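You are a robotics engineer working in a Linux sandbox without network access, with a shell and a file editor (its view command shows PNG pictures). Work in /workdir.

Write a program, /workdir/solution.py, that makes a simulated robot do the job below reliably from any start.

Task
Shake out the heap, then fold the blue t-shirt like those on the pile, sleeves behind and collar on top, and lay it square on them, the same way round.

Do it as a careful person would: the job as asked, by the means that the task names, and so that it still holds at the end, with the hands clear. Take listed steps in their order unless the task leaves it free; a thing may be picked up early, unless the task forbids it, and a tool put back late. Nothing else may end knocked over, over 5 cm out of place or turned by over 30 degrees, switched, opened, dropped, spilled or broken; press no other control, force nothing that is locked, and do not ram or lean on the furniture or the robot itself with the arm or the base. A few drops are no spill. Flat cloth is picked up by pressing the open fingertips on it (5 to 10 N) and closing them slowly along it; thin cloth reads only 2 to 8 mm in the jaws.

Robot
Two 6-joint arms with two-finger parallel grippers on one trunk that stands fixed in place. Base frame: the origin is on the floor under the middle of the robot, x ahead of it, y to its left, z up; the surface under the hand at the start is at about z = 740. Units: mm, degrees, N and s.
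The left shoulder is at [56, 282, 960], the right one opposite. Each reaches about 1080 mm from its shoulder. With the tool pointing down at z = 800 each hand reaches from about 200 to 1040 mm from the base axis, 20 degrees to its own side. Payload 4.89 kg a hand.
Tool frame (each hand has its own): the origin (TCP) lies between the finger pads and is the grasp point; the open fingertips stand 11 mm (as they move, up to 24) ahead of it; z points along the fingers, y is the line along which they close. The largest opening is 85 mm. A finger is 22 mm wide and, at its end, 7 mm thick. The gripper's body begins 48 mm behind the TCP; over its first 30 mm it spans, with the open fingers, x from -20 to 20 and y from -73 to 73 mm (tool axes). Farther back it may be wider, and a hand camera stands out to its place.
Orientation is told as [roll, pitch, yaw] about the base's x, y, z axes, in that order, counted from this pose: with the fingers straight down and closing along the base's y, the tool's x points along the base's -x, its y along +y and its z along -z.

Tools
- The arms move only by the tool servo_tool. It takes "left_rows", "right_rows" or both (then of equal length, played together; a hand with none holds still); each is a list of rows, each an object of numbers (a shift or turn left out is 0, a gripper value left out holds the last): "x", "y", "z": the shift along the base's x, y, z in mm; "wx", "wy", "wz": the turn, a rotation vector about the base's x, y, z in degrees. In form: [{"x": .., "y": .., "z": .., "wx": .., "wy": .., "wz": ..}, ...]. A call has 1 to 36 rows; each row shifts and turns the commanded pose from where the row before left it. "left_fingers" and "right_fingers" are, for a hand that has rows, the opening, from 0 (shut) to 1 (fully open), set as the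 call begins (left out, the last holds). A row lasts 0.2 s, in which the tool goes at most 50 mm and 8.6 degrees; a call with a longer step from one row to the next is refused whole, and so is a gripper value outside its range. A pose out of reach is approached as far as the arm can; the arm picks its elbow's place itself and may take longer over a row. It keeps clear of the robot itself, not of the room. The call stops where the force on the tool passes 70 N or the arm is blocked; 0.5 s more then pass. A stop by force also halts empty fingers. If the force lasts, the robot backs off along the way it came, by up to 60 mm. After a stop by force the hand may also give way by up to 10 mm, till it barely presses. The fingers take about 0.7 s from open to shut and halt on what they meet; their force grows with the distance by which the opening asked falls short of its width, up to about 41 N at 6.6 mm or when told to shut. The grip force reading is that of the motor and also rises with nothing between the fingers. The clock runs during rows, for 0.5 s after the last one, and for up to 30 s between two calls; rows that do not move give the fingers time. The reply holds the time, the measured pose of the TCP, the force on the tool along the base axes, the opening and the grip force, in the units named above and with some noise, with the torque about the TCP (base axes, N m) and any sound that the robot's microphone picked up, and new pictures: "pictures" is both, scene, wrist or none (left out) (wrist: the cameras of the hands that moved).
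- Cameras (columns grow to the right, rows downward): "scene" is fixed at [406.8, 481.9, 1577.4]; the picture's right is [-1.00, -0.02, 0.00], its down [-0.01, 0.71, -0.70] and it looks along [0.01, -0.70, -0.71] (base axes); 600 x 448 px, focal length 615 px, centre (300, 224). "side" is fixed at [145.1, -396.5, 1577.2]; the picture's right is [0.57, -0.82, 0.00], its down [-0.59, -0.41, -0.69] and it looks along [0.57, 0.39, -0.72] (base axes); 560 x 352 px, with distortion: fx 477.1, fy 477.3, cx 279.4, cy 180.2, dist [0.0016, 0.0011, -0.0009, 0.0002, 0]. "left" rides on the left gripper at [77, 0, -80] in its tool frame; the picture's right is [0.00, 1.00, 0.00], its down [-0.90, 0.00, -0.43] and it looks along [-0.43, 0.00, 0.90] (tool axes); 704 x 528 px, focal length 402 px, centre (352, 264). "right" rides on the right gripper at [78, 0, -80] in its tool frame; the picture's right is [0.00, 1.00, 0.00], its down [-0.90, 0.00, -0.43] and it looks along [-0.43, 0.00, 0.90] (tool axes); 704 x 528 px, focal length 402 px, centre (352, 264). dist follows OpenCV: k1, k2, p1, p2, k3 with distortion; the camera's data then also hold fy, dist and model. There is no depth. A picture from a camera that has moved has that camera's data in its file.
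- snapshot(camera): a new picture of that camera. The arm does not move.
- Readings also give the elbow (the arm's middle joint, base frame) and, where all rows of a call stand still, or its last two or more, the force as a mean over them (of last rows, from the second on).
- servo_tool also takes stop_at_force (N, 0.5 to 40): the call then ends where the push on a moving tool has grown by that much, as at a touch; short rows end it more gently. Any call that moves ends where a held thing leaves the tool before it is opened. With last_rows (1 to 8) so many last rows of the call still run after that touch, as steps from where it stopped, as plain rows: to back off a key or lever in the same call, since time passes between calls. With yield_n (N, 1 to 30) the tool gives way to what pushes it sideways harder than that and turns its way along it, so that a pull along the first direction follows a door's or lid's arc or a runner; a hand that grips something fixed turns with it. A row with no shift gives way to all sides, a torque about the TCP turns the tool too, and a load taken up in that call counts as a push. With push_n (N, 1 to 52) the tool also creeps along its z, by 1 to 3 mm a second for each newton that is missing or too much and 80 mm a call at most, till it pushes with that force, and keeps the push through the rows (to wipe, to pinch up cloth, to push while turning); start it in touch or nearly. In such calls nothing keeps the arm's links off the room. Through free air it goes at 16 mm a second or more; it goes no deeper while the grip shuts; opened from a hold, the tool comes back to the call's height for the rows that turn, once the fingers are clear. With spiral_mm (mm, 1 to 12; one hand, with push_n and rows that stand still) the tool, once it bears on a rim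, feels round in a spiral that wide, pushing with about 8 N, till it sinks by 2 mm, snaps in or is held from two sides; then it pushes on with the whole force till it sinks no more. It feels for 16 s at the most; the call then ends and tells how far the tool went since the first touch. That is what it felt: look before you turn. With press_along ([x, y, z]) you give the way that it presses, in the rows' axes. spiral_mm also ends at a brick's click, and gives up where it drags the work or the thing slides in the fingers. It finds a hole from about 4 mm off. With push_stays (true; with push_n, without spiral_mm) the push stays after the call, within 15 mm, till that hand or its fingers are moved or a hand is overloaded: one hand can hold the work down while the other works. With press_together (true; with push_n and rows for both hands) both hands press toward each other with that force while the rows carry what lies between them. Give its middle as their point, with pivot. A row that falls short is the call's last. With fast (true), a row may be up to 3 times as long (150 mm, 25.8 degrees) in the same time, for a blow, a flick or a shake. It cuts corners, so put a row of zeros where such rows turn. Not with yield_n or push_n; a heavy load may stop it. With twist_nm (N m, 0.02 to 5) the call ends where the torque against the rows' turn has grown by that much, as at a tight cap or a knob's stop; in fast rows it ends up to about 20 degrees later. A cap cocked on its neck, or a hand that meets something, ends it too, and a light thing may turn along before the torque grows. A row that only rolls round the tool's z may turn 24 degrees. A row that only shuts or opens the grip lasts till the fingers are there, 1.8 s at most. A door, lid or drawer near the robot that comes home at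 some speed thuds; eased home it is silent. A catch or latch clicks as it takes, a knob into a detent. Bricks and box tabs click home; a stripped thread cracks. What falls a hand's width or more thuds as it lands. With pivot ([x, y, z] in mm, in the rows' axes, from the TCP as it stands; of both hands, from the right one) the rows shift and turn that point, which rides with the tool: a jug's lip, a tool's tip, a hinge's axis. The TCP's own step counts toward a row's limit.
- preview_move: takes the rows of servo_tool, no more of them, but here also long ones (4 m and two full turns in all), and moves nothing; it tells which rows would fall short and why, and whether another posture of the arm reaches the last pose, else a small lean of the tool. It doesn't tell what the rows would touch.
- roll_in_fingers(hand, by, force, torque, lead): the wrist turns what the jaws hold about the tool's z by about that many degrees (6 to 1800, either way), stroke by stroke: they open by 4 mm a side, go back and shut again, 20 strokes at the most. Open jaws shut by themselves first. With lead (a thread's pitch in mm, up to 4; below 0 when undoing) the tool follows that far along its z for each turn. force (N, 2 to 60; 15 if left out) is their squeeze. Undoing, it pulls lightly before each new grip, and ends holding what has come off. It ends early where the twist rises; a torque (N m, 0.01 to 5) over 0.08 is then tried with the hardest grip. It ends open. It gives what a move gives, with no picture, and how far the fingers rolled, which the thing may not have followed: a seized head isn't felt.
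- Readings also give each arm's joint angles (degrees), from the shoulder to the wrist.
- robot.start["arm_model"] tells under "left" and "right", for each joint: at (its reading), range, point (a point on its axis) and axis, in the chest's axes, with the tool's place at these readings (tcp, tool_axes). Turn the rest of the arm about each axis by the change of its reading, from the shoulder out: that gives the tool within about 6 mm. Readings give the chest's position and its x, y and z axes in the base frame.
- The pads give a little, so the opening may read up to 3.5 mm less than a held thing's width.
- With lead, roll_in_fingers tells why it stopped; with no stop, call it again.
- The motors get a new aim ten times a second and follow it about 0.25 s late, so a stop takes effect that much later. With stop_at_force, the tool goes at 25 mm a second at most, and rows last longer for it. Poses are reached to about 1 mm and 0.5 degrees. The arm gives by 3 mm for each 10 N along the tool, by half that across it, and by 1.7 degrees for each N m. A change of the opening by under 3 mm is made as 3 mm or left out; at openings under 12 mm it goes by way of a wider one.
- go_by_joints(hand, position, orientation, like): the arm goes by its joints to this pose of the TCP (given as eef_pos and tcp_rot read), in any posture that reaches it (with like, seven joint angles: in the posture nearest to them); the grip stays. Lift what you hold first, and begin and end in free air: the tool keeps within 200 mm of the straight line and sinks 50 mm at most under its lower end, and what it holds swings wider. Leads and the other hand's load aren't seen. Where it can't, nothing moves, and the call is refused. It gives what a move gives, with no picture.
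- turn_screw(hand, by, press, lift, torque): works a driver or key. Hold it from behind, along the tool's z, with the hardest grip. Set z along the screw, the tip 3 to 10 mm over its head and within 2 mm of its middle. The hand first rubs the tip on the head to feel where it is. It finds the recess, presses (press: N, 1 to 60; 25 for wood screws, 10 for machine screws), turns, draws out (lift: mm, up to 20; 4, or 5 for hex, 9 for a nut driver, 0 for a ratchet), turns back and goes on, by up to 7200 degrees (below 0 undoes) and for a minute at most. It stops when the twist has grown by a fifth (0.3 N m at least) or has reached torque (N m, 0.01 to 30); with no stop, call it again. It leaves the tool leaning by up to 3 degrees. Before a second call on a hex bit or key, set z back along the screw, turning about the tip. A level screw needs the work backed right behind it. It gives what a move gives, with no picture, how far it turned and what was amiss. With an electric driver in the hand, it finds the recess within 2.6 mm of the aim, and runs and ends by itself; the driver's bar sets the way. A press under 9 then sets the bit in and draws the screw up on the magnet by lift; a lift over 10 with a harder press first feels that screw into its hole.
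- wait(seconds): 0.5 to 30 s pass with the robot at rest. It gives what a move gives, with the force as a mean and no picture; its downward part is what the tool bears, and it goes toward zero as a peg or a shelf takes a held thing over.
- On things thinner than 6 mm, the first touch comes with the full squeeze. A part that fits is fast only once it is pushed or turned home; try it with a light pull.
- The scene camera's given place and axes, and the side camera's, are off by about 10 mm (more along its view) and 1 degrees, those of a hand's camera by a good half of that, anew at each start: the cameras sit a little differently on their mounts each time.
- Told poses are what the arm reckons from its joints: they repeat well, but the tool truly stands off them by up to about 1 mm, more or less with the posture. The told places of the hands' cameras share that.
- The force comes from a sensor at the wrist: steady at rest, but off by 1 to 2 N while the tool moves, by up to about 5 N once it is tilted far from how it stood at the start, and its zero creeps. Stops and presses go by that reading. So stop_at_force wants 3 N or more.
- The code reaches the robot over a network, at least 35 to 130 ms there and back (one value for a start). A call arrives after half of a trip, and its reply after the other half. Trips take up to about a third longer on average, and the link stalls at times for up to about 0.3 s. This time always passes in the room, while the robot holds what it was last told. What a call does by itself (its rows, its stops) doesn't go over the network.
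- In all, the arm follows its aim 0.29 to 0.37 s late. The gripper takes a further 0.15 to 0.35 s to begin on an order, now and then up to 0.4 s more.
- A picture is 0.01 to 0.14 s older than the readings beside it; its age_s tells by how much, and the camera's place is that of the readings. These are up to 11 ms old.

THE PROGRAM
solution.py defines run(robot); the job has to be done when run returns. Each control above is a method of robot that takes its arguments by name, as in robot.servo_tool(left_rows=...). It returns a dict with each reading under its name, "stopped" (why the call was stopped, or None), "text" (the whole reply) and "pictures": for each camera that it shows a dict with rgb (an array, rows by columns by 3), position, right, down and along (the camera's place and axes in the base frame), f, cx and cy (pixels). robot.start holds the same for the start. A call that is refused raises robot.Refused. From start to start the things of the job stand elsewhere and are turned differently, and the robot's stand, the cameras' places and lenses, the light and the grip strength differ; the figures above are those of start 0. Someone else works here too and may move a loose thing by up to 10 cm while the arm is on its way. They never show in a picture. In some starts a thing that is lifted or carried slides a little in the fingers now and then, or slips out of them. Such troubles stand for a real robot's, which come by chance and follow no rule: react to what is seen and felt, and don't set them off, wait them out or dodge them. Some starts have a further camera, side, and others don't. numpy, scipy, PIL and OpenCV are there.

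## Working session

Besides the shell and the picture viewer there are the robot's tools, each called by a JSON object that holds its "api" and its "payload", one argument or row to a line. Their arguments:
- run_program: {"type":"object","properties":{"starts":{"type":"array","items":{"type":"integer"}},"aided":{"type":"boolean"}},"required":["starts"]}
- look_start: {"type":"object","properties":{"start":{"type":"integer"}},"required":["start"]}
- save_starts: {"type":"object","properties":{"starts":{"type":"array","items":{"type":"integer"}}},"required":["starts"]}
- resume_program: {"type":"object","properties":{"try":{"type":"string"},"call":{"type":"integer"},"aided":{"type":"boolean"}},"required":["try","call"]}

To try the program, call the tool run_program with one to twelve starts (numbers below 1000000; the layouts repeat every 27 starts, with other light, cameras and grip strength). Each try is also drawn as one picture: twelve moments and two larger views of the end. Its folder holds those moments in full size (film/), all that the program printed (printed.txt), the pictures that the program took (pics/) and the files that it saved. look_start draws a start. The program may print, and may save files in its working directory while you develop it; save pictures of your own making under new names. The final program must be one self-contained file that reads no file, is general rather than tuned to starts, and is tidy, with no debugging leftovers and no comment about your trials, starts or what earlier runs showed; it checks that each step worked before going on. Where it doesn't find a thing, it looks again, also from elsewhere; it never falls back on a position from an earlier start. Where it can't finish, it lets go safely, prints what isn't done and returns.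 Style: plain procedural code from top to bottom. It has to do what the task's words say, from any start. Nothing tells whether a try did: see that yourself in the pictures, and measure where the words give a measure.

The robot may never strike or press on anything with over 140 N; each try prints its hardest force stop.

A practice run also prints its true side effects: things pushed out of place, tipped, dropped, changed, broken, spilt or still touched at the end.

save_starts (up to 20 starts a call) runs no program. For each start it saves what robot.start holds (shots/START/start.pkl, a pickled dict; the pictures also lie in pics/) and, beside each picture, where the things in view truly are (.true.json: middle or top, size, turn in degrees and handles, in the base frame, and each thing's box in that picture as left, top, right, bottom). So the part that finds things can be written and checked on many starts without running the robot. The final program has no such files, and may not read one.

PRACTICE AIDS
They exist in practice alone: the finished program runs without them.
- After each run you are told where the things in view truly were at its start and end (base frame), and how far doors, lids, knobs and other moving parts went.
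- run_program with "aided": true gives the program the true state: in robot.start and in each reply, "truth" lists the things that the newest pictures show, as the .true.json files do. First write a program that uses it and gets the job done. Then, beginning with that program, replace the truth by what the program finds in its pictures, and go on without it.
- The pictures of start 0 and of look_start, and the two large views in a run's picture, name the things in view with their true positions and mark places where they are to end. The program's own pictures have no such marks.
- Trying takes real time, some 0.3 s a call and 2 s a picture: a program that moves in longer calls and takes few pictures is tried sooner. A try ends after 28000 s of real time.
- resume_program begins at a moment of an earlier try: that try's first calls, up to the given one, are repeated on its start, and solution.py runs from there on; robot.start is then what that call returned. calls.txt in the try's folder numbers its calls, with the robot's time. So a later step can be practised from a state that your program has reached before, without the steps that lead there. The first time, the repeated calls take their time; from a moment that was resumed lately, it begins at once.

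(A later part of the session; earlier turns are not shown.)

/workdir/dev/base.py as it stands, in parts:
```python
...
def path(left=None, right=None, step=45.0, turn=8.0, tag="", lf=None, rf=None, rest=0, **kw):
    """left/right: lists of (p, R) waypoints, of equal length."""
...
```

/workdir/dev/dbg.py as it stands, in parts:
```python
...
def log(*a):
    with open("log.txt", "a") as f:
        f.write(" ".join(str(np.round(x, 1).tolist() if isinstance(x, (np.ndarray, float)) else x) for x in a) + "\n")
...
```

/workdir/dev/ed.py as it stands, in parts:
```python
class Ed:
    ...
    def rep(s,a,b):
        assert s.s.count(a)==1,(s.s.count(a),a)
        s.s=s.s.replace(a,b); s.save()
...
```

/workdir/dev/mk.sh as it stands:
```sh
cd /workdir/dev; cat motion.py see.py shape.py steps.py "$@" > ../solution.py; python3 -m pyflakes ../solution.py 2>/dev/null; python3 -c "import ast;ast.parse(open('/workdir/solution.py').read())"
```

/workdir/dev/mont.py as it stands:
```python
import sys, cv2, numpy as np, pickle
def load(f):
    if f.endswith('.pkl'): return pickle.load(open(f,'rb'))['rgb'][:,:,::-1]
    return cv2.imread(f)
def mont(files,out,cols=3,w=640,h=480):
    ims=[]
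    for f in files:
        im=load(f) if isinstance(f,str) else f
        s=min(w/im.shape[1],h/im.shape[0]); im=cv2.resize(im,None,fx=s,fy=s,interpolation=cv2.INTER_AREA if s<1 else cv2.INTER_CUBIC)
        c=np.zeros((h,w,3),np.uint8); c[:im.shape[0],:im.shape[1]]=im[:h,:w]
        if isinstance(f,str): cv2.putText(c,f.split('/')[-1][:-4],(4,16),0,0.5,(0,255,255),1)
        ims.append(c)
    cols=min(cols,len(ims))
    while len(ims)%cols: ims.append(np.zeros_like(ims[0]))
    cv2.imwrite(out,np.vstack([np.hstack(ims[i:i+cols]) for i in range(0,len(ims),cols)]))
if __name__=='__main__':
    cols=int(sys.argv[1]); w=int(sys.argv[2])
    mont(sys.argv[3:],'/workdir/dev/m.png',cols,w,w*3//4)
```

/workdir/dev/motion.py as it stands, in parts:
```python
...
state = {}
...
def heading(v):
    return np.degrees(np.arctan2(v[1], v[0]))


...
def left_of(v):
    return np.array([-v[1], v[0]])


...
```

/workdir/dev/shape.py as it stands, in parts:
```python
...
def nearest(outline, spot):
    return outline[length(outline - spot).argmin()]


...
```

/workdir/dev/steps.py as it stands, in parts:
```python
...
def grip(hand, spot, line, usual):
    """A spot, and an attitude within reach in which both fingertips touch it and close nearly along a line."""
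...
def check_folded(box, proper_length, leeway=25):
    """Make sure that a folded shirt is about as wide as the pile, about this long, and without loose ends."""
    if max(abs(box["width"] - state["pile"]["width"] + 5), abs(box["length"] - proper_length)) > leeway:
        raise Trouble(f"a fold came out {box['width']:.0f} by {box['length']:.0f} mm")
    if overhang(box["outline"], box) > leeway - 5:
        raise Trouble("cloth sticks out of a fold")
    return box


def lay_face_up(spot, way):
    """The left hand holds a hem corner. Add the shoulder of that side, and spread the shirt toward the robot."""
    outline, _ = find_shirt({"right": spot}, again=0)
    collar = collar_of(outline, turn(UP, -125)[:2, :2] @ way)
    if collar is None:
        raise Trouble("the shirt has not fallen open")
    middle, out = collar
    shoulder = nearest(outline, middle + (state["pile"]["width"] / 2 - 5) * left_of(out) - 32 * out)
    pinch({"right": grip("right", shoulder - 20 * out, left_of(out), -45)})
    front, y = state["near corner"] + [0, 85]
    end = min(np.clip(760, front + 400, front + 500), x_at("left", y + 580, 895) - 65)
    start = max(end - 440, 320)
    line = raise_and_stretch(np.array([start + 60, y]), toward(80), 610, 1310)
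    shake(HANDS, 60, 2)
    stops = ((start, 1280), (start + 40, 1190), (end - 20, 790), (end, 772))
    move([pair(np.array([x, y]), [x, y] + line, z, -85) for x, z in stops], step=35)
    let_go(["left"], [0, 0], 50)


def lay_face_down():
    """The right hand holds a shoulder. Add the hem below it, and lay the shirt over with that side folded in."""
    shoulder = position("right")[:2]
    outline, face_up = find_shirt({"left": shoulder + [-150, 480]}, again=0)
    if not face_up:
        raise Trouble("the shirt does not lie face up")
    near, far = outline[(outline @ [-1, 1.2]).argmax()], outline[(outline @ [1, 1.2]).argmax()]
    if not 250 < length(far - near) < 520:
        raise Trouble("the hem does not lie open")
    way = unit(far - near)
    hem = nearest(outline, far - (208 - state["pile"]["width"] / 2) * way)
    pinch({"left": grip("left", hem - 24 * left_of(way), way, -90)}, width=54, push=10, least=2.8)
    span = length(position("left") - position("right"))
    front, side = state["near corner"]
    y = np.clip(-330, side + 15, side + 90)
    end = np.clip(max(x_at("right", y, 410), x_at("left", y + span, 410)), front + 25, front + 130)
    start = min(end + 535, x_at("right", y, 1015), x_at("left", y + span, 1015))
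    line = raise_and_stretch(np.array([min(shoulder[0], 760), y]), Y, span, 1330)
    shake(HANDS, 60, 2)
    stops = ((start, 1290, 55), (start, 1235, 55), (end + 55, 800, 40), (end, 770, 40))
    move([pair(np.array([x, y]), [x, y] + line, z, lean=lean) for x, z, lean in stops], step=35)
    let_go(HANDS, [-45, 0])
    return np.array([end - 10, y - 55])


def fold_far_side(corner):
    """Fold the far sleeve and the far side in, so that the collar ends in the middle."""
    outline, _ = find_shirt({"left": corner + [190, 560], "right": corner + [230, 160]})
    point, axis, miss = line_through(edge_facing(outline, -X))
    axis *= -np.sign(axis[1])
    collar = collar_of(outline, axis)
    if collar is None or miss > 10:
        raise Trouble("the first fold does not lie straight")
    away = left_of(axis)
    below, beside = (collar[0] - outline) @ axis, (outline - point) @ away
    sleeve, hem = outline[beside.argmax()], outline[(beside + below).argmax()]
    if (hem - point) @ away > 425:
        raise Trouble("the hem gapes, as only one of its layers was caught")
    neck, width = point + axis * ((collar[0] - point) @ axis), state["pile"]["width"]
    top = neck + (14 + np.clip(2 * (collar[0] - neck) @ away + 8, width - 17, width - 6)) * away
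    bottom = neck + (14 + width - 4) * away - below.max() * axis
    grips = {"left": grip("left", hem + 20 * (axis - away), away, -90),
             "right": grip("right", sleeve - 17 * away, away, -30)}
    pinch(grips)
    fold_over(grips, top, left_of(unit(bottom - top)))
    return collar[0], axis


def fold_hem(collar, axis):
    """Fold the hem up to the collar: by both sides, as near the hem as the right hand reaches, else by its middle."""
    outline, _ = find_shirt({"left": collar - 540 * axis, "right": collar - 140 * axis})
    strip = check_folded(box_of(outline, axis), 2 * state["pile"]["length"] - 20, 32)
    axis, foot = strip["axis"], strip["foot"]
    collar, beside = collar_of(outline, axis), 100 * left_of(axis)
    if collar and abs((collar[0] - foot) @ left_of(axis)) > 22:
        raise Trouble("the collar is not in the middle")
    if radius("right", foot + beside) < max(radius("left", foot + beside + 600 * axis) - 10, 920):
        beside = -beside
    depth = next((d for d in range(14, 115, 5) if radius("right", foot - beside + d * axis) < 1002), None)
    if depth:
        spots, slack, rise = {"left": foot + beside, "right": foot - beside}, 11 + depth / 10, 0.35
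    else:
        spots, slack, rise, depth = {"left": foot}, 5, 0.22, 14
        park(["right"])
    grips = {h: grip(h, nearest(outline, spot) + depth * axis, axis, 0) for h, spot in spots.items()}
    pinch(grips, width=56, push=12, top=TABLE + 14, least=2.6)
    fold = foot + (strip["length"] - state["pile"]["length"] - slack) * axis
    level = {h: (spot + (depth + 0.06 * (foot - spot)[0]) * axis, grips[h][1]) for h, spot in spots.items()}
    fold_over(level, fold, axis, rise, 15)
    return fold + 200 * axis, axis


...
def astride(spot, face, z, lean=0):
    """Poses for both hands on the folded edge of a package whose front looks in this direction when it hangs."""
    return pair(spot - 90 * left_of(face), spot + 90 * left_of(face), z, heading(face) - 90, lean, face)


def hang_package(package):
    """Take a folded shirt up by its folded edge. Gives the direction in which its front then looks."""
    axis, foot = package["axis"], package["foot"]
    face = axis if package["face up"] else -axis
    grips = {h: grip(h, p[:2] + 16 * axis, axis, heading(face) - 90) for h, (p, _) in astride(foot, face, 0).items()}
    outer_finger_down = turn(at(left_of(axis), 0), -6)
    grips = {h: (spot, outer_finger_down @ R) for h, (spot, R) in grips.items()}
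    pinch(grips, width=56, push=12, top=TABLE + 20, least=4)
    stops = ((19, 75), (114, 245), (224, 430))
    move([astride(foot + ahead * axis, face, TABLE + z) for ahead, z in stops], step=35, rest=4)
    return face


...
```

View /workdir/dev/m.png

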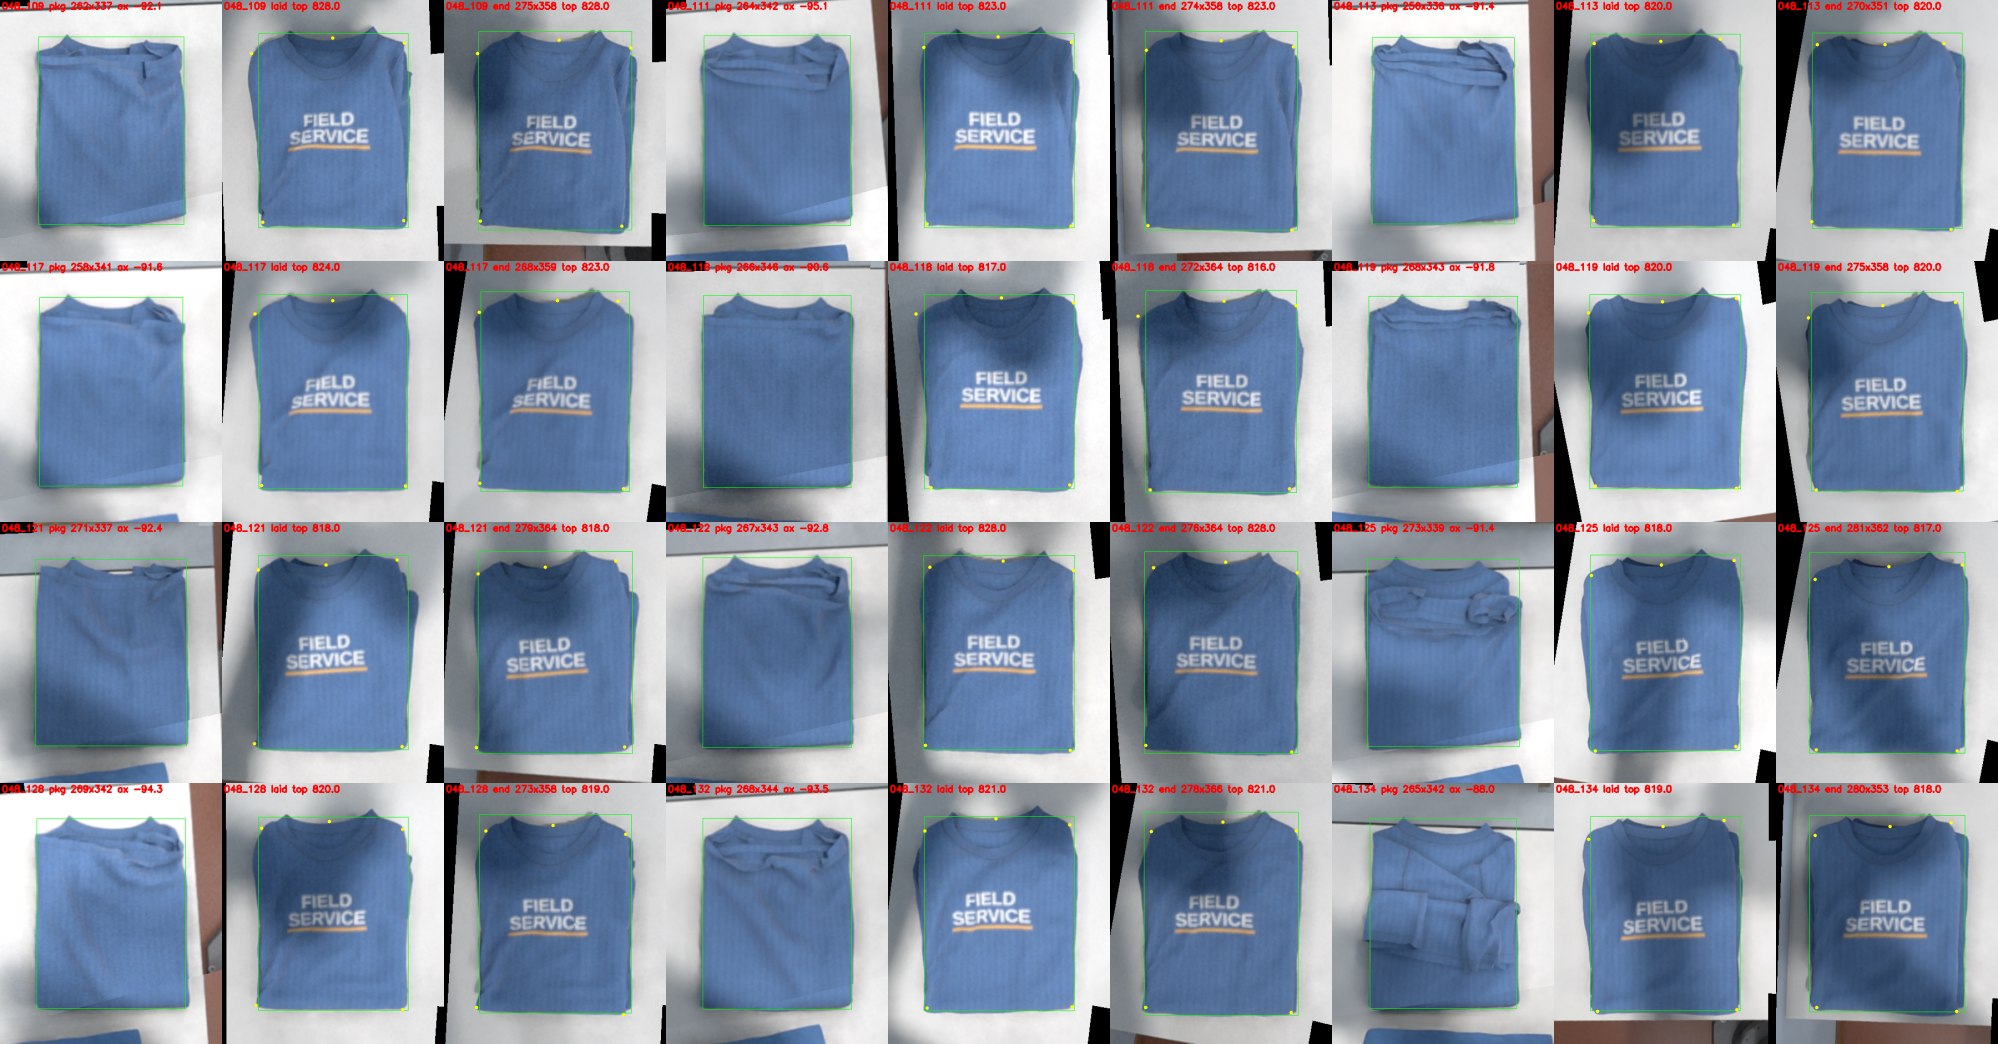

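```bash
cd /workdir/dev; cat skew.py; python3 skew.py '048*' '047*'; python3 st2.py '048*'; echo; cat off.py; sed -n 1,25p fin.py
```

```text
"""skew.py RUNS: package shape, grips and laid result"""
from off import *
import re, ast
src=open('fin.py').read(); exec(src[src.index("g=load"):src.index("ims=[]")])
nearest=g['nearest']; ab=g['angle_between']
def underline(v,b,z):
    a=b['axis']; u,w=np.meshgrid(np.arange(60,300,1.0),np.arange(-130,130,1.0),indexing='ij')
    c,seen=sample(v,np.dstack([b['foot']+u[...,None]*a+w[...,None]*left_of(a),np.full(u.shape,z)]))
    m=seen&(g['blueness'](c)<-0.15)
    if m.sum()<200: return None
    m=patches(m)[0]; k=np.polyfit(w[m],u[m],1); return u[m].mean(),(w[m].max()+w[m].min())/2,-np.degrees(np.arctan(k[0]))
for r in sys.argv[1:]:
  for r in sorted(glob.glob('/workdir/runs/'+r)):
    F=sorted(glob.glob(r+'/v_*.pkl')); P=[pickle.load(open(f,'rb')) for f in F]; W=[p['where'] for p in P]; s=r.split('/')[-1].replace('start','')
    for n in [i for i in range(len(W)-2) if 'lay_package' in W[i] and 'lay_package' not in W[i+1] and 'find_pile' in W[i+1]]:
        j=[i for i in range(max(n-6,0),n) if 'find_package' in W[i]][-2:]
        st.update(P[j[-1]]['state']); V=[view(g,F[i]) for i in j]
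        cl=cloth_in(V,[752])[0]&~grown(filled(st['pile']['outline']),10); o=outline_of(patches(cl)[0]); b=box_of(o,-Y); a=b['axis']
        if b['width']>b['length']: b=box_of(o,X); a=b['axis']
        d=[(b['foot']-nearest(o,b['foot']+k*90*left_of(a)))@a for k in (1,-1)]; c=collar_of(o,a)
        rd=P[j[-1]+1]['reading']; gl,gr=(np.array(rd[h+'_eef_pos'][:2]) for h in ('left','right'))
        gs=(gl-gr)@a
        st.update(P[n+1]['state']); pile=st['pile']; v=view(g,F[n+1]); u=underline(v,pile,800)
        oo=outline_of(patches(cloth_in([v],[774,789])[0])[0]); al,be=(oo-pile['foot'])@pile['axis'],(oo-pile['foot'])@left_of(pile['axis'])
        w=[P[n]['reading'][h+'_gripper_width'] for h in ('left','right')]
        print('%-7s w %3.0f slant %4.0f gripslant %4.0f collar off %s | line %s | left %3.0f right %3.0f along %3.0f %3.0f'%(s,b['width'],d[0]-d[1],gs,'%4.0f ang %4.1f'%((c[0]-b['foot'])@left_of(a),ab(a,c[1])) if c else '   ?         ','%3.0f %4.0f %4.1f'%u if u else '?',be.max(),-be.min(),al.min(),al.max()),w,pile['foot'].round())
048_109 w 262 slant   11 gripslant   -1 collar off    ?          | line 146    7  0.3 | left 153 right 140 along  -3 360 [56.4, 56.7] [431.  65.]
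048_111 w 264 slant   10 gripslant   -0 collar off    2 ang -0.3 | line 145    6 -1.2 | left 144 right 143 along  -3 360 [56.2, 55.9] [490. 163.]
048_113 w 256 slant    8 gripslant   -1 collar off    4 ang -3.5 | line 141   10  1.3 | left 145 right 138 along   2 355 [56.4, 55.9] [562.  66.]
048_117 w 258 slant    9 gripslant   -2 collar off    5 ang -1.6 | line 141    5  0.0 | left 150 right 137 along  -5 358 [56.3, 56.0] [435.  62.]
048_118 w 266 slant    0 gripslant   -1 collar off   -4 ang -2.9 | line 148   -4 -0.8 | left 148 right 149 along  -6 361 [56.1, 56.4] [533. 179.]
048_119 w 268 slant    2 gripslant   -1 collar off    1 ang -3.1 | line 141    6  1.9 | left 144 right 147 along  -1 360 [56.1, 56.1] [540. 103.]
048_121 w 271 slant    1 gripslant    0 collar off   -4 ang -3.9 | line 142   12  3.9 | left 143 right 154 along  -4 360 [56.5, 56.5] [493. 170.]
048_122 w 267 slant    7 gripslant   -0 collar off    3 ang  0.7 | line 144    8 -1.1 | left 145 right 134 along  -7 357 [56.2, 55.9] [497. 192.]
048_125 w 273 slant   10 gripslant    0 collar off   11 ang -2.4 | line 136    4  4.2 | left 152 right 140 along  -7 361 [56.4, 56.4] [405. 373.]
048_128 w 269 slant    4 gripslant   -1 collar off    2 ang -0.2 | line 145   11  0.8 | left 146 right 143 along   2 361 [56.0, 56.4] [567.  63.]
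048_132 w 268 slant    1 gripslant   -0 collar off   -0 ang -2.5 | line 150   12  1.9 | left 156 right 141 along  -5 368 [56.0, 56.4] [479. 140.]
048_134 w 265 slant    4 gripslant   -6 collar off   -4 ang -4.2 | line 135    4  2.2 | left 148 right 138 along  -8 354 [56.1, 56.1] [384. 441.]
047_107 w 268 slant    7 gripslant   -4 collar off    4 ang -4.0 | line 126  -10 -1.5 | left 150 right 142 along  -5 348 [56.5, 56.0] [408. 418.]
047_50  w 268 slant   19 gripslant   -1 collar off   18 ang -3.1 | line 124   -5 -3.2 | left 144 right 143 along -10 345 [56.4, 56.4] [430. 357.]
047_54  w 266 slant    3 gripslant   -0 collar off    ?          | line 133   10  3.8 | left 146 right 143 along  -6 352 [56.3, 56.0] [487. 169.]
047_69  w 252 slant    5 gripslant   -2 collar off    7 ang -0.4 | line 128    2 -2.0 | left 144 right 137 along  -8 343 [56.4, 56.4] [566. 135.]
047_72  w 255 slant    8 gripslant   -0 collar off   27 ang -0.2 | line 133   -6 -3.7 | left 147 right 143 along  -2 347 [56.4, 56.0] [567. 123.]
047_88  w 270 slant   -8 gripslant   -0 collar off   15 ang  3.5 | line 138    5  3.4 | left 154 right 149 along  -8 363 [56.4, 56.0] [380. 472.]
047_89  w 264 slant   12 gripslant   -1 collar off    ?          | line 130   -8 -2.6 | left 158 right 139 along -13 347 [55.9, 56.2] [475. 366.]
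047_98  w 262 slant   13 gripslant    1 collar off    3 ang -2.8 | line 123   -6  2.5 | left 139 right 149 along  -2 347 [55.9, 56.4] [422. 346.]

048_109 miss 1.5 collar 122 ang -7.9 hem beside 365 below 658/684 sleeve 487 | strip 261 x 681 over  8 collar  -1 ang -6.3
048_111 miss 2.7 collar 122 ang -4.6 hem beside 365 below 657/688 sleeve 485 | strip 262 x 677 over 11 collar  -2 ang -3.0
048_113 miss 2.4 collar 123 ang -5.6 hem beside 367 below 660/687 sleeve 483 | strip 256 x 681 over 10 collar  -1 ang -5.3
048_117 miss 2.3 collar 121 ang -3.9 hem beside 367 below 663/691 sleeve 484 | strip 254 x 677 over 13 collar   1 ang -2.5
048_118 miss 1.9 collar 126 ang -2.5 hem beside 358 below 661/686 sleeve 497 | strip 261 x 673 over  7 collar   3 ang -1.5
048_119 miss 2.0 collar 126 ang -3.7 hem beside 380 below 655/697 sleeve 493 | strip 263 x 685 over 11 collar  -4 ang -2.9
048_121 miss 1.0 collar 128 ang -3.3 hem beside 377 below 657/692 sleeve 491 | strip 266 x 686 over 10 collar  -3 ang -4.2
048_122 miss 1.7 collar 124 ang -1.7 hem beside 361 below 667/691 sleeve 478 | strip 265 x 678 over  7 collar   1 ang  0.1
048_125 miss 1.0 collar 127 ang -5.4 hem beside 376 below 663/693 sleeve 493 | strip 265 x 684 over 11 collar   2 ang -3.4
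048_128 miss 2.6 collar 119 ang -3.0 hem beside 366 below 660/690 sleeve 481 | strip 266 x 674 over 13 collar  -2 ang -1.3
048_132 miss 3.2 collar 125 ang -3.0 hem beside 370 below 657/697 sleeve 484 | strip 264 x 680 over 15 collar  -3 ang -2.7
048_134 miss 1.3 collar 125 ang -3.6 hem beside 372 below 663/700 sleeve 495 | strip 259 x 684 over 13 collar  -0 ang -2.8
"""offline helpers: load module, build views from saved pictures"""
import pickle, sys, glob, json, numpy as np, cv2
sys.path.insert(0,'/workdir/dev')
from mont import mont
LAY={22:(200,-422),24:(300,-422),0:(215,-450),1:(245,-580),2:(400,-615),3:(395,-420),4:(505,-325),5:(452,-585),6:(340,-280),7:(350,30),8:(448,-155),9:(295,-528),10:(408,-430),11:(445,-545),12:(445,-370),13:(398,-320),14:(243,-380),15:(495,-495),16:(405,-328),17:(295,-130),18:(548,-467),19:(195,-527),20:(445,-530),21:(288,-643),23:(300,-120),25:(492,-515),26:(365,-75)}
def load(*files):
    g={}
    exec("".join(open('/workdir/dev/'+f+'.py').read() for f in files),g)
    g['state'].update(mount={h:np.zeros(6) for h in g['HANDS']},white={h:1.0 for h in g['HANDS']})
    return g
class Replay:
    def __init__(s,p): s.p=p
    def snapshot(s,camera): return {"pictures":{camera:s.p}}
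def view(g,f,hand=None):
    p=pickle.load(open(f,'rb'))
    hand=hand or p.get('hand') or ('left' if f.endswith(('left.pkl','_l.pkl')) else 'right')
    g['state'].update(robot=Replay(p),reading=p['reading'])
    v=g['take'](hand); v['truth']=p.get('truth'); return v
def show(g,colours,box,marks=(),lines=(),text='',seen=None,zoom=1):
    im=np.clip(colours[...,::-1]*190,0,255).astype(np.uint8).copy()
    if seen is not None: im[~seen]//=3
    a=g['cells_of'](np.array(box[:2])); b=g['cells_of'](np.array(box[2:]))
    a=np.maximum(a,0); im=np.ascontiguousarray(im[a[0]:b[0],a[1]:b[1]][::-1,::-1]); b=a+im.shape[:2]
    im=cv2.resize(im,None,fx=zoom,fy=zoom,interpolation=cv2.INTER_CUBIC)
    def px(p):
        c=(np.asarray(p,float)[...,:2]-g['spots_of']([0,0]))/g['CELL']
        return np.rint(np.stack([(b[1]-0.5-c[...,1])*zoom,(b[0]-0.5-c[...,0])*zoom],-1)).astype(np.int32)
    for l in lines: cv2.polylines(im,[px(l)],True,(0,255,0),1)
    for name,p in marks:
        q=tuple(map(int,px(p))); col=(0,0,255) if name[:1].isupper() else (0,255,255)
        cv2.circle(im,q,2,col,-1); cv2.putText(im,name,(q[0]+4,q[1]),0,0.4,col,1)
    cv2.putText(im,str(text),(3,14),0,0.5,(0,0,255),1)
    return im
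def truth(s):
    return json.load(open(glob.glob('/workdir/shots/%d/pics/*scene.true.json'%(s%27))[0]))['things']

LAY={k:(round(x/50)*50,round((y+22)/50)*50-22) for k,(x,y) in LAY.items()}
LAY[0]=(250,-472); LAY[9]=(300,-522); LAY[15]=(500,-472); LAY=dict(sorted(LAY.items()))

PILE={0:(530,508,-105),1:(477,382,-91),2:(709,338,-100),3:(621,598,-91),4:(791,655,-92),5:(736,370,-83),6:(630,691,-93),7:(584,997,-94),8:(727,800,-97),9:(607,440,-85),10:(724,529,-94),11:(713,455,-98),12:(759,574,-81),13:(639,619,-85),14:(564,581,-95),19:(543,438,-99),20:(738,429,-88),21:(533,332,-84),22:(412,550,-89),24:(546,522,-83),25:(785,472,-86),26:(563,943,-90),
15:(790,500,-90),16:(690,640,-90),17:(590,840,-90),18:(810,510,-80),23:(590,840,-90)}
"""fin.py RUN starts: strip, package and stack with their rectangles"""
from off import *
g=load('motion','see','shape'); st=g['state']
globals().update({k:g[k] for k in 'length unit heading cloth_in patches outline_of spots_of grown top_view left_of X Y box_of middle_of collar_of sample at filled'.split()})
def rect(b):
    a,s=b['axis'],left_of(b['axis'])*b['width']/2
    return np.array([b['foot']+s,b['foot']-s,b['foot']-s+a*b['length'],b['foot']+s+a*b['length']])
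def crop(V,b,z,text,marks=(),size=235):
    a=b['axis']; m=middle_of(b); u,v=np.meshgrid(np.arange(size,-size,-1.0),np.arange(200,-200,-1.0),indexing='ij')
    P=np.dstack([m+u[...,None]*a+v[...,None]*left_of(a),np.full(u.shape,z)]); im=np.zeros(P.shape,np.float32); best=np.full(u.shape,9.)
    for w in V:
        c,seen=sample(w,P); sl=length(P[...,:2]-w['eye'][:2])/500; k=seen&(sl<best); im[k]=c[k]; best[k]=sl[k]
    im=np.ascontiguousarray(np.clip((im[...,::-1]*0.9)**0.7*255,0,255).astype(np.uint8))
    px=lambda p:np.rint(np.stack([200-(p-m)@left_of(a),size-(p-m)@a],-1)).astype(np.int32)
    cv2.polylines(im,[px(rect(b))],True,(0,255,0),1)
    for p in marks: cv2.circle(im,tuple(map(int,px(np.array(p[:2])))),3,(0,255,255),-1)
    cv2.putText(im,text,(3,16),0,0.55,(0,0,255),2); return im
ims=[]
for s in sys.argv[2].split(','):
    r=glob.glob('/workdir/runs/%s_start%s'%(sys.argv[1],s))[0]; F=sorted(glob.glob(r+'/v_*.pkl')); P=[pickle.load(open(f,'rb')) for f in F]; W=[p['where'] for p in P]
    def group(key,first=False):
        k=[i for i,w in enumerate(W) if key(w)]
        if not k: return None
        j=[k[-1]]
        while j[0]-1 in k: j.insert(0,j[0]-1)
```

```bash
cd /workdir/dev; cat ed.py | head -20; for r in ../runs/049_*; do echo -n "$r "; wc -l < $r/calls.txt; done; cat > old/e27.py <<'EOF'
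import sys; sys.path.insert(0,'/workdir/dev')
from ed import Ed
e=Ed('/workdir/dev/steps.py')
e.rep('(state["pile"]["width"] / 2 - 5) * left_of(out) - 32 * out','(state["pile"]["width"] / 2 - 8) * left_of(out) - 31 * out')
e.rep('(208 - state["pile"]["width"] / 2)','(217 - state["pile"]["width"] / 2)')
e.rep('@ away + 8, width - 17, width - 6)','@ away + 8, width - 24, width - 13)')
e.rep('(14 + width - 4) * away','(14 + width - 11) * away')
e.rep('11 + depth / 10, 0.35','13 + depth / 10, 0.35')
e.rep('0.06 * (foot - spot)[0]','SKEW[0] * (foot - spot)[0]')
e.rep('''    grips = {h: grip(h, p[:2] + 16 * axis, axis, heading(face) - 90) for h, (p, _) in astride(foot, face, 0).items()}
''','''    spots = {h: nearest(package["outline"], p[:2]) for h, (p, _) in astride(foot, face, 0).items()}
    grips = {h: grip(h, spot + 16 * axis, axis, heading(face) - 90) for h, spot in spots.items()}
''')
e.rep('state["pile"]["width"] + 5), abs','state["pile"]["width"] + 8), abs')
EOF
cat ed.py
```

```text
class Ed:
    def __init__(s,f): s.f=f; s.s=open(f).read()
    def rep(s,a,b):
        assert s.s.count(a)==1,(s.s.count(a),a)
        s.s=s.s.replace(a,b); s.save()
    def between(s,a,b,new):
        i=s.s.index(a); j=s.s.index(b,i+1); s.s=s.s[:i]+new+s.s[j:]; s.save()
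    def save(s): open(s.f,'w').write(s.s)
../runs/049_start1001 160
../runs/049_start1003 160
../runs/049_start1005 160
../runs/049_start1006 181
../runs/049_start1007 160
../runs/049_start1011 160
../runs/049_start1014 160
../runs/049_start1015 160
../runs/049_start1017 160
../runs/049_start1018 167
../runs/049_start1020 160
../runs/049_start1021 167
class Ed:
    def __init__(s,f): s.f=f; s.s=open(f).read()
    def rep(s,a,b):
        assert s.s.count(a)==1,(s.s.count(a),a)
        s.s=s.s.replace(a,b); s.save()
    def between(s,a,b,new):
        i=s.s.index(a); j=s.s.index(b,i+1); s.s=s.s[:i]+new+s.s[j:]; s.save()
    def save(s): open(s.f,'w').write(s.s)
```

```bash
cd /workdir/dev; python3 old/e27.py; cat > skw.py <<'EOF'
SKEW = [0.13]
_run2 = run
def run(robot):
    SKEW[0] = (0.12, 0.19)[int(robot.start["left_eef_pos"][0] * 10) % 2]
    log("SKEW", SKEW[0] * 100)
    _run2(robot)
EOF
sh mk.sh dbg.py skw.py; diff old/steps_049.py steps.py
```

```text
217c217
<     if max(abs(box["width"] - state["pile"]["width"] + 5), abs(box["length"] - proper_length)) > leeway:
---
>     if max(abs(box["width"] - state["pile"]["width"] + 8), abs(box["length"] - proper_length)) > leeway:
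231c231
<     shoulder = nearest(outline, middle + (state["pile"]["width"] / 2 - 5) * left_of(out) - 32 * out)
---
>     shoulder = nearest(outline, middle + (state["pile"]["width"] / 2 - 8) * left_of(out) - 31 * out)
253c253
<     hem = nearest(outline, far - (208 - state["pile"]["width"] / 2) * way)
---
>     hem = nearest(outline, far - (217 - state["pile"]["width"] / 2) * way)
282,283c282,283
<     top = neck + (14 + np.clip(2 * (collar[0] - neck) @ away + 8, width - 17, width - 6)) * away
<     bottom = neck + (14 + width - 4) * away - below.max() * axis
---
>     top = neck + (14 + np.clip(2 * (collar[0] - neck) @ away + 8, width - 24, width - 13)) * away
>     bottom = neck + (14 + width - 11) * away - below.max() * axis
303c303
<         spots, slack, rise = {"left": foot + beside, "right": foot - beside}, 11 + depth / 10, 0.35
---
>         spots, slack, rise = {"left": foot + beside, "right": foot - beside}, 13 + depth / 10, 0.35
310c310
<     level = {h: (spot + (depth + 0.06 * (foot - spot)[0]) * axis, grips[h][1]) for h, spot in spots.items()}
---
>     level = {h: (spot + (depth + SKEW[0] * (foot - spot)[0]) * axis, grips[h][1]) for h, spot in spots.items()}
357c357,358
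<     grips = {h: grip(h, p[:2] + 16 * axis, axis, heading(face) - 90) for h, (p, _) in astride(foot, face, 0).items()}
---
>     spots = {h: nearest(package["outline"], p[:2]) for h, (p, _) in astride(foot, face, 0).items()}
>     grips = {h: grip(h, spot + 16 * axis, axis, heading(face) - 90) for h, spot in spots.items()}
```

{"api": "run_program", "payload": {
  "starts": [135,136,139,142,143,144,147,149,152,155,158,159],
  "aided": true
}}

```text
start 135: the program ran to its end; ended at 345 s after 169 calls; force stops 0; side effects: none; picture: runs/052_start135/film.png
truly, at the start (base frame, mm): blue t-shirt middle [502.0, -75.0, 784.0], its own corners (two of the hem, then the upper outer ends) [[410.0, -94.0, 744.0], [510.0, -54.0, 742.0], [437.0, -212.0, 752.0], [427.0, -23.0, 741.0]], the middle of its top edge [616.0, -94.0, 744.0], 12% lying open; folded blue t-shirt middle [530.0, 508.0, 769.0], turned -105.0 degrees; folded blue t-shirt middle [544.0, 514.0, 749.0], turned -107.0 degrees
truly, at the end (base frame, mm): blue t-shirt middle [510.0, 504.0, 794.0], its own corners (two of the hem, then the upper outer ends) [[668.0, 531.0, 784.0], [628.0, 415.0, 787.0], [611.0, 500.0, 792.0], [560.0, 428.0, 816.0]], the middle of its top edge [680.0, 476.0, 781.0], 27% lying open

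start 136: the program ran to its end; ended at 332 s after 167 calls; force stops 0; side effects: none; picture: runs/052_start136/film.png
truly, at the start (base frame, mm): blue t-shirt middle [535.0, -174.0, 784.0], its own corners (two of the hem, then the upper outer ends) [[442.0, -185.0, 745.0], [546.0, -155.0, 742.0], [457.0, -304.0, 752.0], [466.0, -115.0, 741.0]], the middle of its top edge [647.0, -205.0, 744.0], 12% lying open; folded blue t-shirt middle [476.0, 382.0, 769.0], turned -91.0 degrees; folded blue t-shirt middle [493.0, 384.0, 749.0], turned -94.0 degrees
truly, at the end (base frame, mm): blue t-shirt middle [459.0, 382.0, 793.0], its own corners (two of the hem, then the upper outer ends) [[609.0, 436.0, 784.0], [605.0, 311.0, 788.0], [533.0, 412.0, 796.0], [536.0, 323.0, 807.0]], the middle of its top edge [631.0, 387.0, 781.0], 27% lying open

start 139: the program ran to its end; ended at 344 s after 160 calls; force stops 0; side effects: none; picture: runs/052_start139/film.png
truly, at the start (base frame, mm): blue t-shirt middle [790.0, 67.0, 784.0], its own corners (two of the hem, then the upper outer ends) [[695.0, 62.0, 745.0], [801.0, 86.0, 742.0], [704.0, -58.0, 752.0], [724.0, 130.0, 741.0]], the middle of its top edge [899.0, 30.0, 744.0], 12% lying open; folded blue t-shirt middle [791.0, 655.0, 769.0], turned -92.0 degrees; folded blue t-shirt middle [807.0, 656.0, 749.0], turned -95.0 degrees
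truly, at the end (base frame, mm): blue t-shirt middle [784.0, 649.0, 792.0], its own corners (two of the hem, then the upper outer ends) [[930.0, 681.0, 786.0], [927.0, 517.0, 784.0], [859.0, 692.0, 788.0], [858.0, 580.0, 797.0]], the middle of its top edge [959.0, 646.0, 781.0], 28% lying open

start 142: the program ran to its end; ended at 376 s after 181 calls; force stops 0; side effects: none; picture: runs/052_start142/film.png
truly, at the start (base frame, mm): blue t-shirt middle [561.0, 463.0, 784.0], its own corners (two of the hem, then the upper outer ends) [[468.0, 480.0, 744.0], [576.0, 479.0, 742.0], [449.0, 360.0, 752.0], [511.0, 539.0, 741.0]], the middle of its top edge [659.0, 402.0, 744.0], 12% lying open
truly, at the end (base frame, mm): blue t-shirt middle [581.0, 1003.0, 792.0], its own corners (two of the hem, then the upper outer ends) [[738.0, 1020.0, 789.0], [698.0, 911.0, 798.0], [677.0, 1017.0, 786.0], [663.0, 955.0, 802.0]], the middle of its top edge [751.0, 996.0, 781.0], 27% lying open

start 143: the program ran to its end; ended at 332 s after 160 calls; force stops 0; side effects: none; picture: runs/052_start143/film.png
truly, at the start (base frame, mm): blue t-shirt middle [676.0, 295.0, 784.0], its own corners (two of the hem, then the upper outer ends) [[582.0, 300.0, 744.0], [689.0, 312.0, 742.0], [578.0, 179.0, 752.0], [616.0, 364.0, 741.0]], the middle of its top edge [781.0, 247.0, 744.0], 12% lying open; folded blue t-shirt middle [727.0, 800.0, 769.0], turned -97.0 degrees
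truly, at the end (base frame, mm): blue t-shirt middle [711.0, 803.0, 792.0], its own corners (two of the hem, then the upper outer ends) [[877.0, 869.0, 786.0], [861.0, 745.0, 790.0], [783.0, 839.0, 795.0], [752.0, 741.0, 792.0]], the middle of its top edge [882.0, 793.0, 781.0], 26% lying open

start 144: the program ran to its end; ended at 331 s after 160 calls; force stops 0; side effects: none; picture: runs/052_start144/film.png
truly, at the start (base frame, mm): blue t-shirt middle [552.0, -143.0, 784.0], its own corners (two of the hem, then the upper outer ends) [[459.0, -125.0, 745.0], [568.0, -127.0, 742.0], [440.0, -245.0, 752.0], [503.0, -66.0, 741.0]], the middle of its top edge [650.0, -204.0, 744.0], 12% lying open; folded blue t-shirt middle [607.0, 440.0, 769.0], turned -85.0 degrees
truly, at the end (base frame, mm): blue t-shirt middle [602.0, 439.0, 792.0], its own corners (two of the hem, then the upper outer ends) [[747.0, 494.0, 781.0], [755.0, 359.0, 789.0], [675.0, 464.0, 785.0], [696.0, 404.0, 804.0]], the middle of its top edge [778.0, 467.0, 781.0], 28% lying open

start 147: the program ran to its end; ended at 398 s after 181 calls; force stops 0; side effects: none; picture: runs/052_start147/film.png
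truly, at the start (base frame, mm): blue t-shirt middle [760.0, 19.0, 784.0], its own corners (two of the hem, then the upper outer ends) [[669.0, 44.0, 745.0], [777.0, 33.0, 742.0], [640.0, -73.0, 752.0], [717.0, 99.0, 741.0]], the middle of its top edge [853.0, -50.0, 744.0], 12% lying open; folded blue t-shirt middle [759.0, 574.0, 769.0], turned -81.0 degrees; folded blue t-shirt middle [773.0, 590.0, 749.0], turned -84.0 degrees
truly, at the end (base frame, mm): blue t-shirt middle [745.0, 589.0, 792.0], its own corners (two of the hem, then the upper outer ends) [[889.0, 650.0, 786.0], [909.0, 534.0, 790.0], [797.0, 648.0, 793.0], [828.0, 536.0, 800.0]], the middle of its top edge [918.0, 614.0, 781.0], 27% lying open
t=225 Trying again: a pinch caught too little cloth

start 149: the program ran to its end; ended at 340 s after 160 calls; force stops 0; side effects: none; picture: runs/052_start149/film.png
truly, at the start (base frame, mm): blue t-shirt middle [477.0, 13.0, 784.0], its own corners (two of the hem, then the upper outer ends) [[387.0, 42.0, 745.0], [495.0, 26.0, 742.0], [353.0, -74.0, 752.0], [438.0, 95.0, 741.0]], the middle of its top edge [567.0, -60.0, 744.0], 12% lying open; folded blue t-shirt middle [564.0, 581.0, 769.0], turned -95.0 degrees; folded blue t-shirt middle [580.0, 578.0, 749.0], turned -98.0 degrees
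truly, at the end (base frame, mm): blue t-shirt middle [554.0, 591.0, 792.0], its own corners (two of the hem, then the upper outer ends) [[703.0, 629.0, 788.0], [700.0, 506.0, 785.0], [626.0, 638.0, 787.0], [602.0, 517.0, 797.0]], the middle of its top edge [728.0, 583.0, 781.0], 27% lying open

start 152: the program ran to its end; ended at 330 s after 160 calls; force stops 0; side effects: none; picture: runs/052_start152/film.png
truly, at the start (base frame, mm): blue t-shirt middle [478.0, 286.0, 784.0], its own corners (two of the hem, then the upper outer ends) [[392.0, 247.0, 745.0], [481.0, 308.0, 742.0], [445.0, 138.0, 752.0], [393.0, 320.0, 741.0]], the middle of its top edge [593.0, 294.0, 744.0], 12% lying open
truly, at the end (base frame, mm): blue t-shirt middle [627.0, 833.0, 793.0], its own corners (two of the hem, then the upper outer ends) [[768.0, 934.0, 785.0], [776.0, 780.0, 784.0], [701.0, 875.0, 796.0], [707.0, 808.0, 803.0]], the middle of its top edge [796.0, 873.0, 781.0], 28% lying open

start 155: the program ran to its end; ended at 493 s after 229 calls; force stops 0; side effects: none; picture: runs/052_start155/film.png
truly, at the start (base frame, mm): blue t-shirt middle [781.0, -77.0, 784.0], its own corners (two of the hem, then the upper outer ends) [[689.0, -53.0, 745.0], [797.0, -63.0, 742.0], [662.0, -171.0, 752.0], [737.0, 3.0, 741.0]], the middle of its top edge [874.0, -145.0, 744.0], 12% lying open
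truly, at the end (base frame, mm): blue t-shirt middle [725.0, 436.0, 791.0], its own corners (two of the hem, then the upper outer ends) [[872.0, 506.0, 784.0], [874.0, 370.0, 790.0], [789.0, 476.0, 785.0], [792.0, 402.0, 802.0]], the middle of its top edge [906.0, 442.0, 781.0], 28% lying open
t=167 An attempt failed: the first fold does not lie straight

start 158: the program ran to its end; ended at 339 s after 160 calls; force stops 0; side effects: none; picture: runs/052_start158/film.png
truly, at the start (base frame, mm): blue t-shirt middle [506.0, 338.0, 784.0], its own corners (two of the hem, then the upper outer ends) [[414.0, 316.0, 745.0], [514.0, 359.0, 742.0], [444.0, 200.0, 752.0], [429.0, 388.0, 741.0]], the middle of its top edge [620.0, 322.0, 744.0], 12% lying open
truly, at the end (base frame, mm): blue t-shirt middle [591.0, 825.0, 792.0], its own corners (two of the hem, then the upper outer ends) [[739.0, 925.0, 788.0], [734.0, 797.0, 793.0], [655.0, 879.0, 785.0], [656.0, 776.0, 799.0]], the middle of its top edge [764.0, 848.0, 781.0], 27% lying open

start 159: the program ran to its end; ended at 328 s after 160 calls; force stops 0; side effects: none; picture: runs/052_start159/film.png
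truly, at the start (base frame, mm): blue t-shirt middle [585.0, 36.0, 784.0], its own corners (two of the hem, then the upper outer ends) [[492.0, 50.0, 744.0], [600.0, 52.0, 742.0], [477.0, -70.0, 752.0], [532.0, 111.0, 741.0]], the middle of its top edge [686.0, -21.0, 744.0], 12% lying open; folded blue t-shirt middle [546.0, 523.0, 769.0], turned -83.0 degrees; folded blue t-shirt middle [560.0, 536.0, 749.0], turned -85.0 degrees
truly, at the end (base frame, mm): blue t-shirt middle [533.0, 519.0, 792.0], its own corners (two of the hem, then the upper outer ends) [[676.0, 586.0, 781.0], [673.0, 420.0, 781.0], [611.0, 546.0, 786.0], [622.0, 463.0, 809.0]], the middle of its top edge [712.0, 548.0, 781.0], 28% lying open
```

```bash
cd /workdir/dev; for r in ../runs/052_*; do echo -n "$r "; grep "^SKEW" $r/log.txt | tr '\n' ' ';  grep "^OVERHANG fold_and_stack/stack [0-9]" $r/log.txt | cut -d' ' -f3- | tr '\n' ' '; echo; done; python3 skew.py '052*'; python3 st2.py '052*'; python3 fin2.py '052*'
```

```text
../runs/052_start135 SKEW 19.0 14.9 left 15 right -2 near 10 far 9 
../runs/052_start136 SKEW 19.0 12.2 left 12 right -1 near 9 far 7 
../runs/052_start139 SKEW 19.0 22.6 left 1 right 23 near 3 far 9 
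../runs/052_start142 SKEW 19.0 18.2 left 15 right 18 near -0 far 12 
../runs/052_start143 SKEW 19.0 15.3 left 15 right 1 near 6 far 4 
../runs/052_start144 SKEW 12.0 12.2 left 12 right 5 near 4 far 12 
../runs/052_start147 SKEW 12.0 12.2 left 12 right 0 near 9 far -2 
../runs/052_start149 SKEW 19.0 13.9 left 14 right -2 near 7 far 6 
../runs/052_start152 SKEW 12.0 16.2 left 6 right 16 near 6 far 9 
../runs/052_start155 SKEW 19.0 15.2 left 15 right 4 near 3 far 11 
../runs/052_start158 SKEW 19.0 13.1 left 13 right 6 near 5 far 11 
../runs/052_start159 SKEW 12.0 19.5 left 10 right 19 near 4 far 13 
052_135 w 256 slant    1 gripslant    7 collar off  -11 ang -6.5 | line 137   12  5.0 | left 150 right 133 along -10 358 [56.0, 56.4] [490. 179.]
052_136 w 254 slant    0 gripslant    4 collar off    2 ang -0.7 | line 139   12  2.1 | left 147 right 134 along  -9 356 [56.4, 56.4] [429.  67.]
052_139 w 254 slant   -0 gripslant    5 collar off   10 ang  0.2 | line 145   -3  1.7 | left 136 right 158 along  -3 359 [56.1, 56.4] [518. 199.]
052_142 w 268 slant    8 gripslant   -8 collar off   32 ang  9.1 | line 135    4  1.9 | left 151 right 154 along   0 363 [56.4, 56.4] [377. 478.]
052_143 w 267 slant    7 gripslant   12 collar off    7 ang  0.2 | line 131   -2  4.3 | left 150 right 135 along  -6 354 [56.4, 56.0] [476. 354.]
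052_144 w 262 slant    3 gripslant    6 collar off    1 ang  0.4 | line 146   12  1.5 | left 147 right 140 along  -4 363 [56.4, 56.4] [434.  65.]
052_147 w 263 slant    0 gripslant    4 collar off   -4 ang  1.6 | line 134   10 -2.2 | left 147 right 135 along  -9 348 [56.1, 56.1] [498. 173.]
052_149 w 263 slant    8 gripslant   12 collar off   11 ang -1.1 | line 137    8  2.1 | left 149 right 133 along  -7 356 [56.3, 56.0] [492. 177.]
052_152 w 261 slant   11 gripslant   13 collar off    4 ang -1.7 | line 134   10  2.3 | left 140 right 151 along  -6 359 [56.2, 55.9] [409. 372.]
052_155 w 260 slant   -2 gripslant    1 collar off    0 ang -1.9 | line 146   -4 -0.2 | left 151 right 140 along  -3 360 [56.4, 56.4] [565.  68.]
052_158 w 264 slant    2 gripslant    6 collar off    4 ang -2.7 | line 136    0  4.5 | left 149 right 142 along  -5 363 [56.3, 56.0] [415. 391.]
052_159 w 269 slant   -9 gripslant   -6 collar off  -12 ang -3.0 | line 148   11  0.0 | left 145 right 154 along  -4 364 [56.0, 56.4] [487. 159.]

052_135 miss 1.1 collar 109 ang -9.3 hem beside 365 below 653/683 sleeve 483 | strip 253 x 679 over 11 collar -10 ang -8.1
052_136 miss 1.6 collar 118 ang -3.2 hem beside 358 below 662/686 sleeve 482 | strip 250 x 679 over  7 collar  -4 ang -2.4
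052_139 miss 2.6 collar 122 ang -2.2 hem beside 345 below 672/689 sleeve 490 | strip 245 x 679 over  8 collar   5 ang -1.1
052_142 miss 2.9 collar 114 ang -2.8 hem beside 357 below 672/696 sleeve 488 | strip 246 x 682 over 11 collar  -1 ang -0.9
052_143 miss 3.0 collar 122 ang -3.0 hem beside 362 below 665/695 sleeve 491 | strip 252 x 680 over 10 collar   0 ang -1.5
052_144 miss 3.3 collar 123 ang -1.8 hem beside 344 below 670/680 sleeve 481 | strip 257 x 675 over  4 collar  -3 ang -1.0
052_147 miss 1.4 collar 121 ang -0.5 hem beside 337 below 672/684 sleeve 485 | strip 257 x 678 over  7 collar  -1 ang -0.5 | strip 256 x 683 over 11 collar  -6 ang -1.1
052_149 miss 4.1 collar 117 ang -4.4 hem beside 361 below 670/694 sleeve 486 | strip 254 x 685 over 11 collar  -4 ang -2.6
052_152 miss 1.2 collar 122 ang -3.1 hem beside 366 below 665/697 sleeve 478 | strip 257 x 678 over 19 collar  -2 ang -2.3052_155 no collar

052_155 miss 1.9 collar 127 ang -3.0 hem beside 374 below 661/692 sleeve 497 | strip 262 x 679 over 10 collar  -1 ang -1.6
052_158 miss 1.9 collar 130 ang -3.4 hem beside 374 below 660/696 sleeve 492 | strip 256 x 681 over 15 collar   4 ang -2.2
052_159 miss 2.9 collar 123 ang -2.1 hem beside 350 below 666/688 sleeve 477 | strip 258 x 676 over  8 collar  -0 ang  0.1
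```

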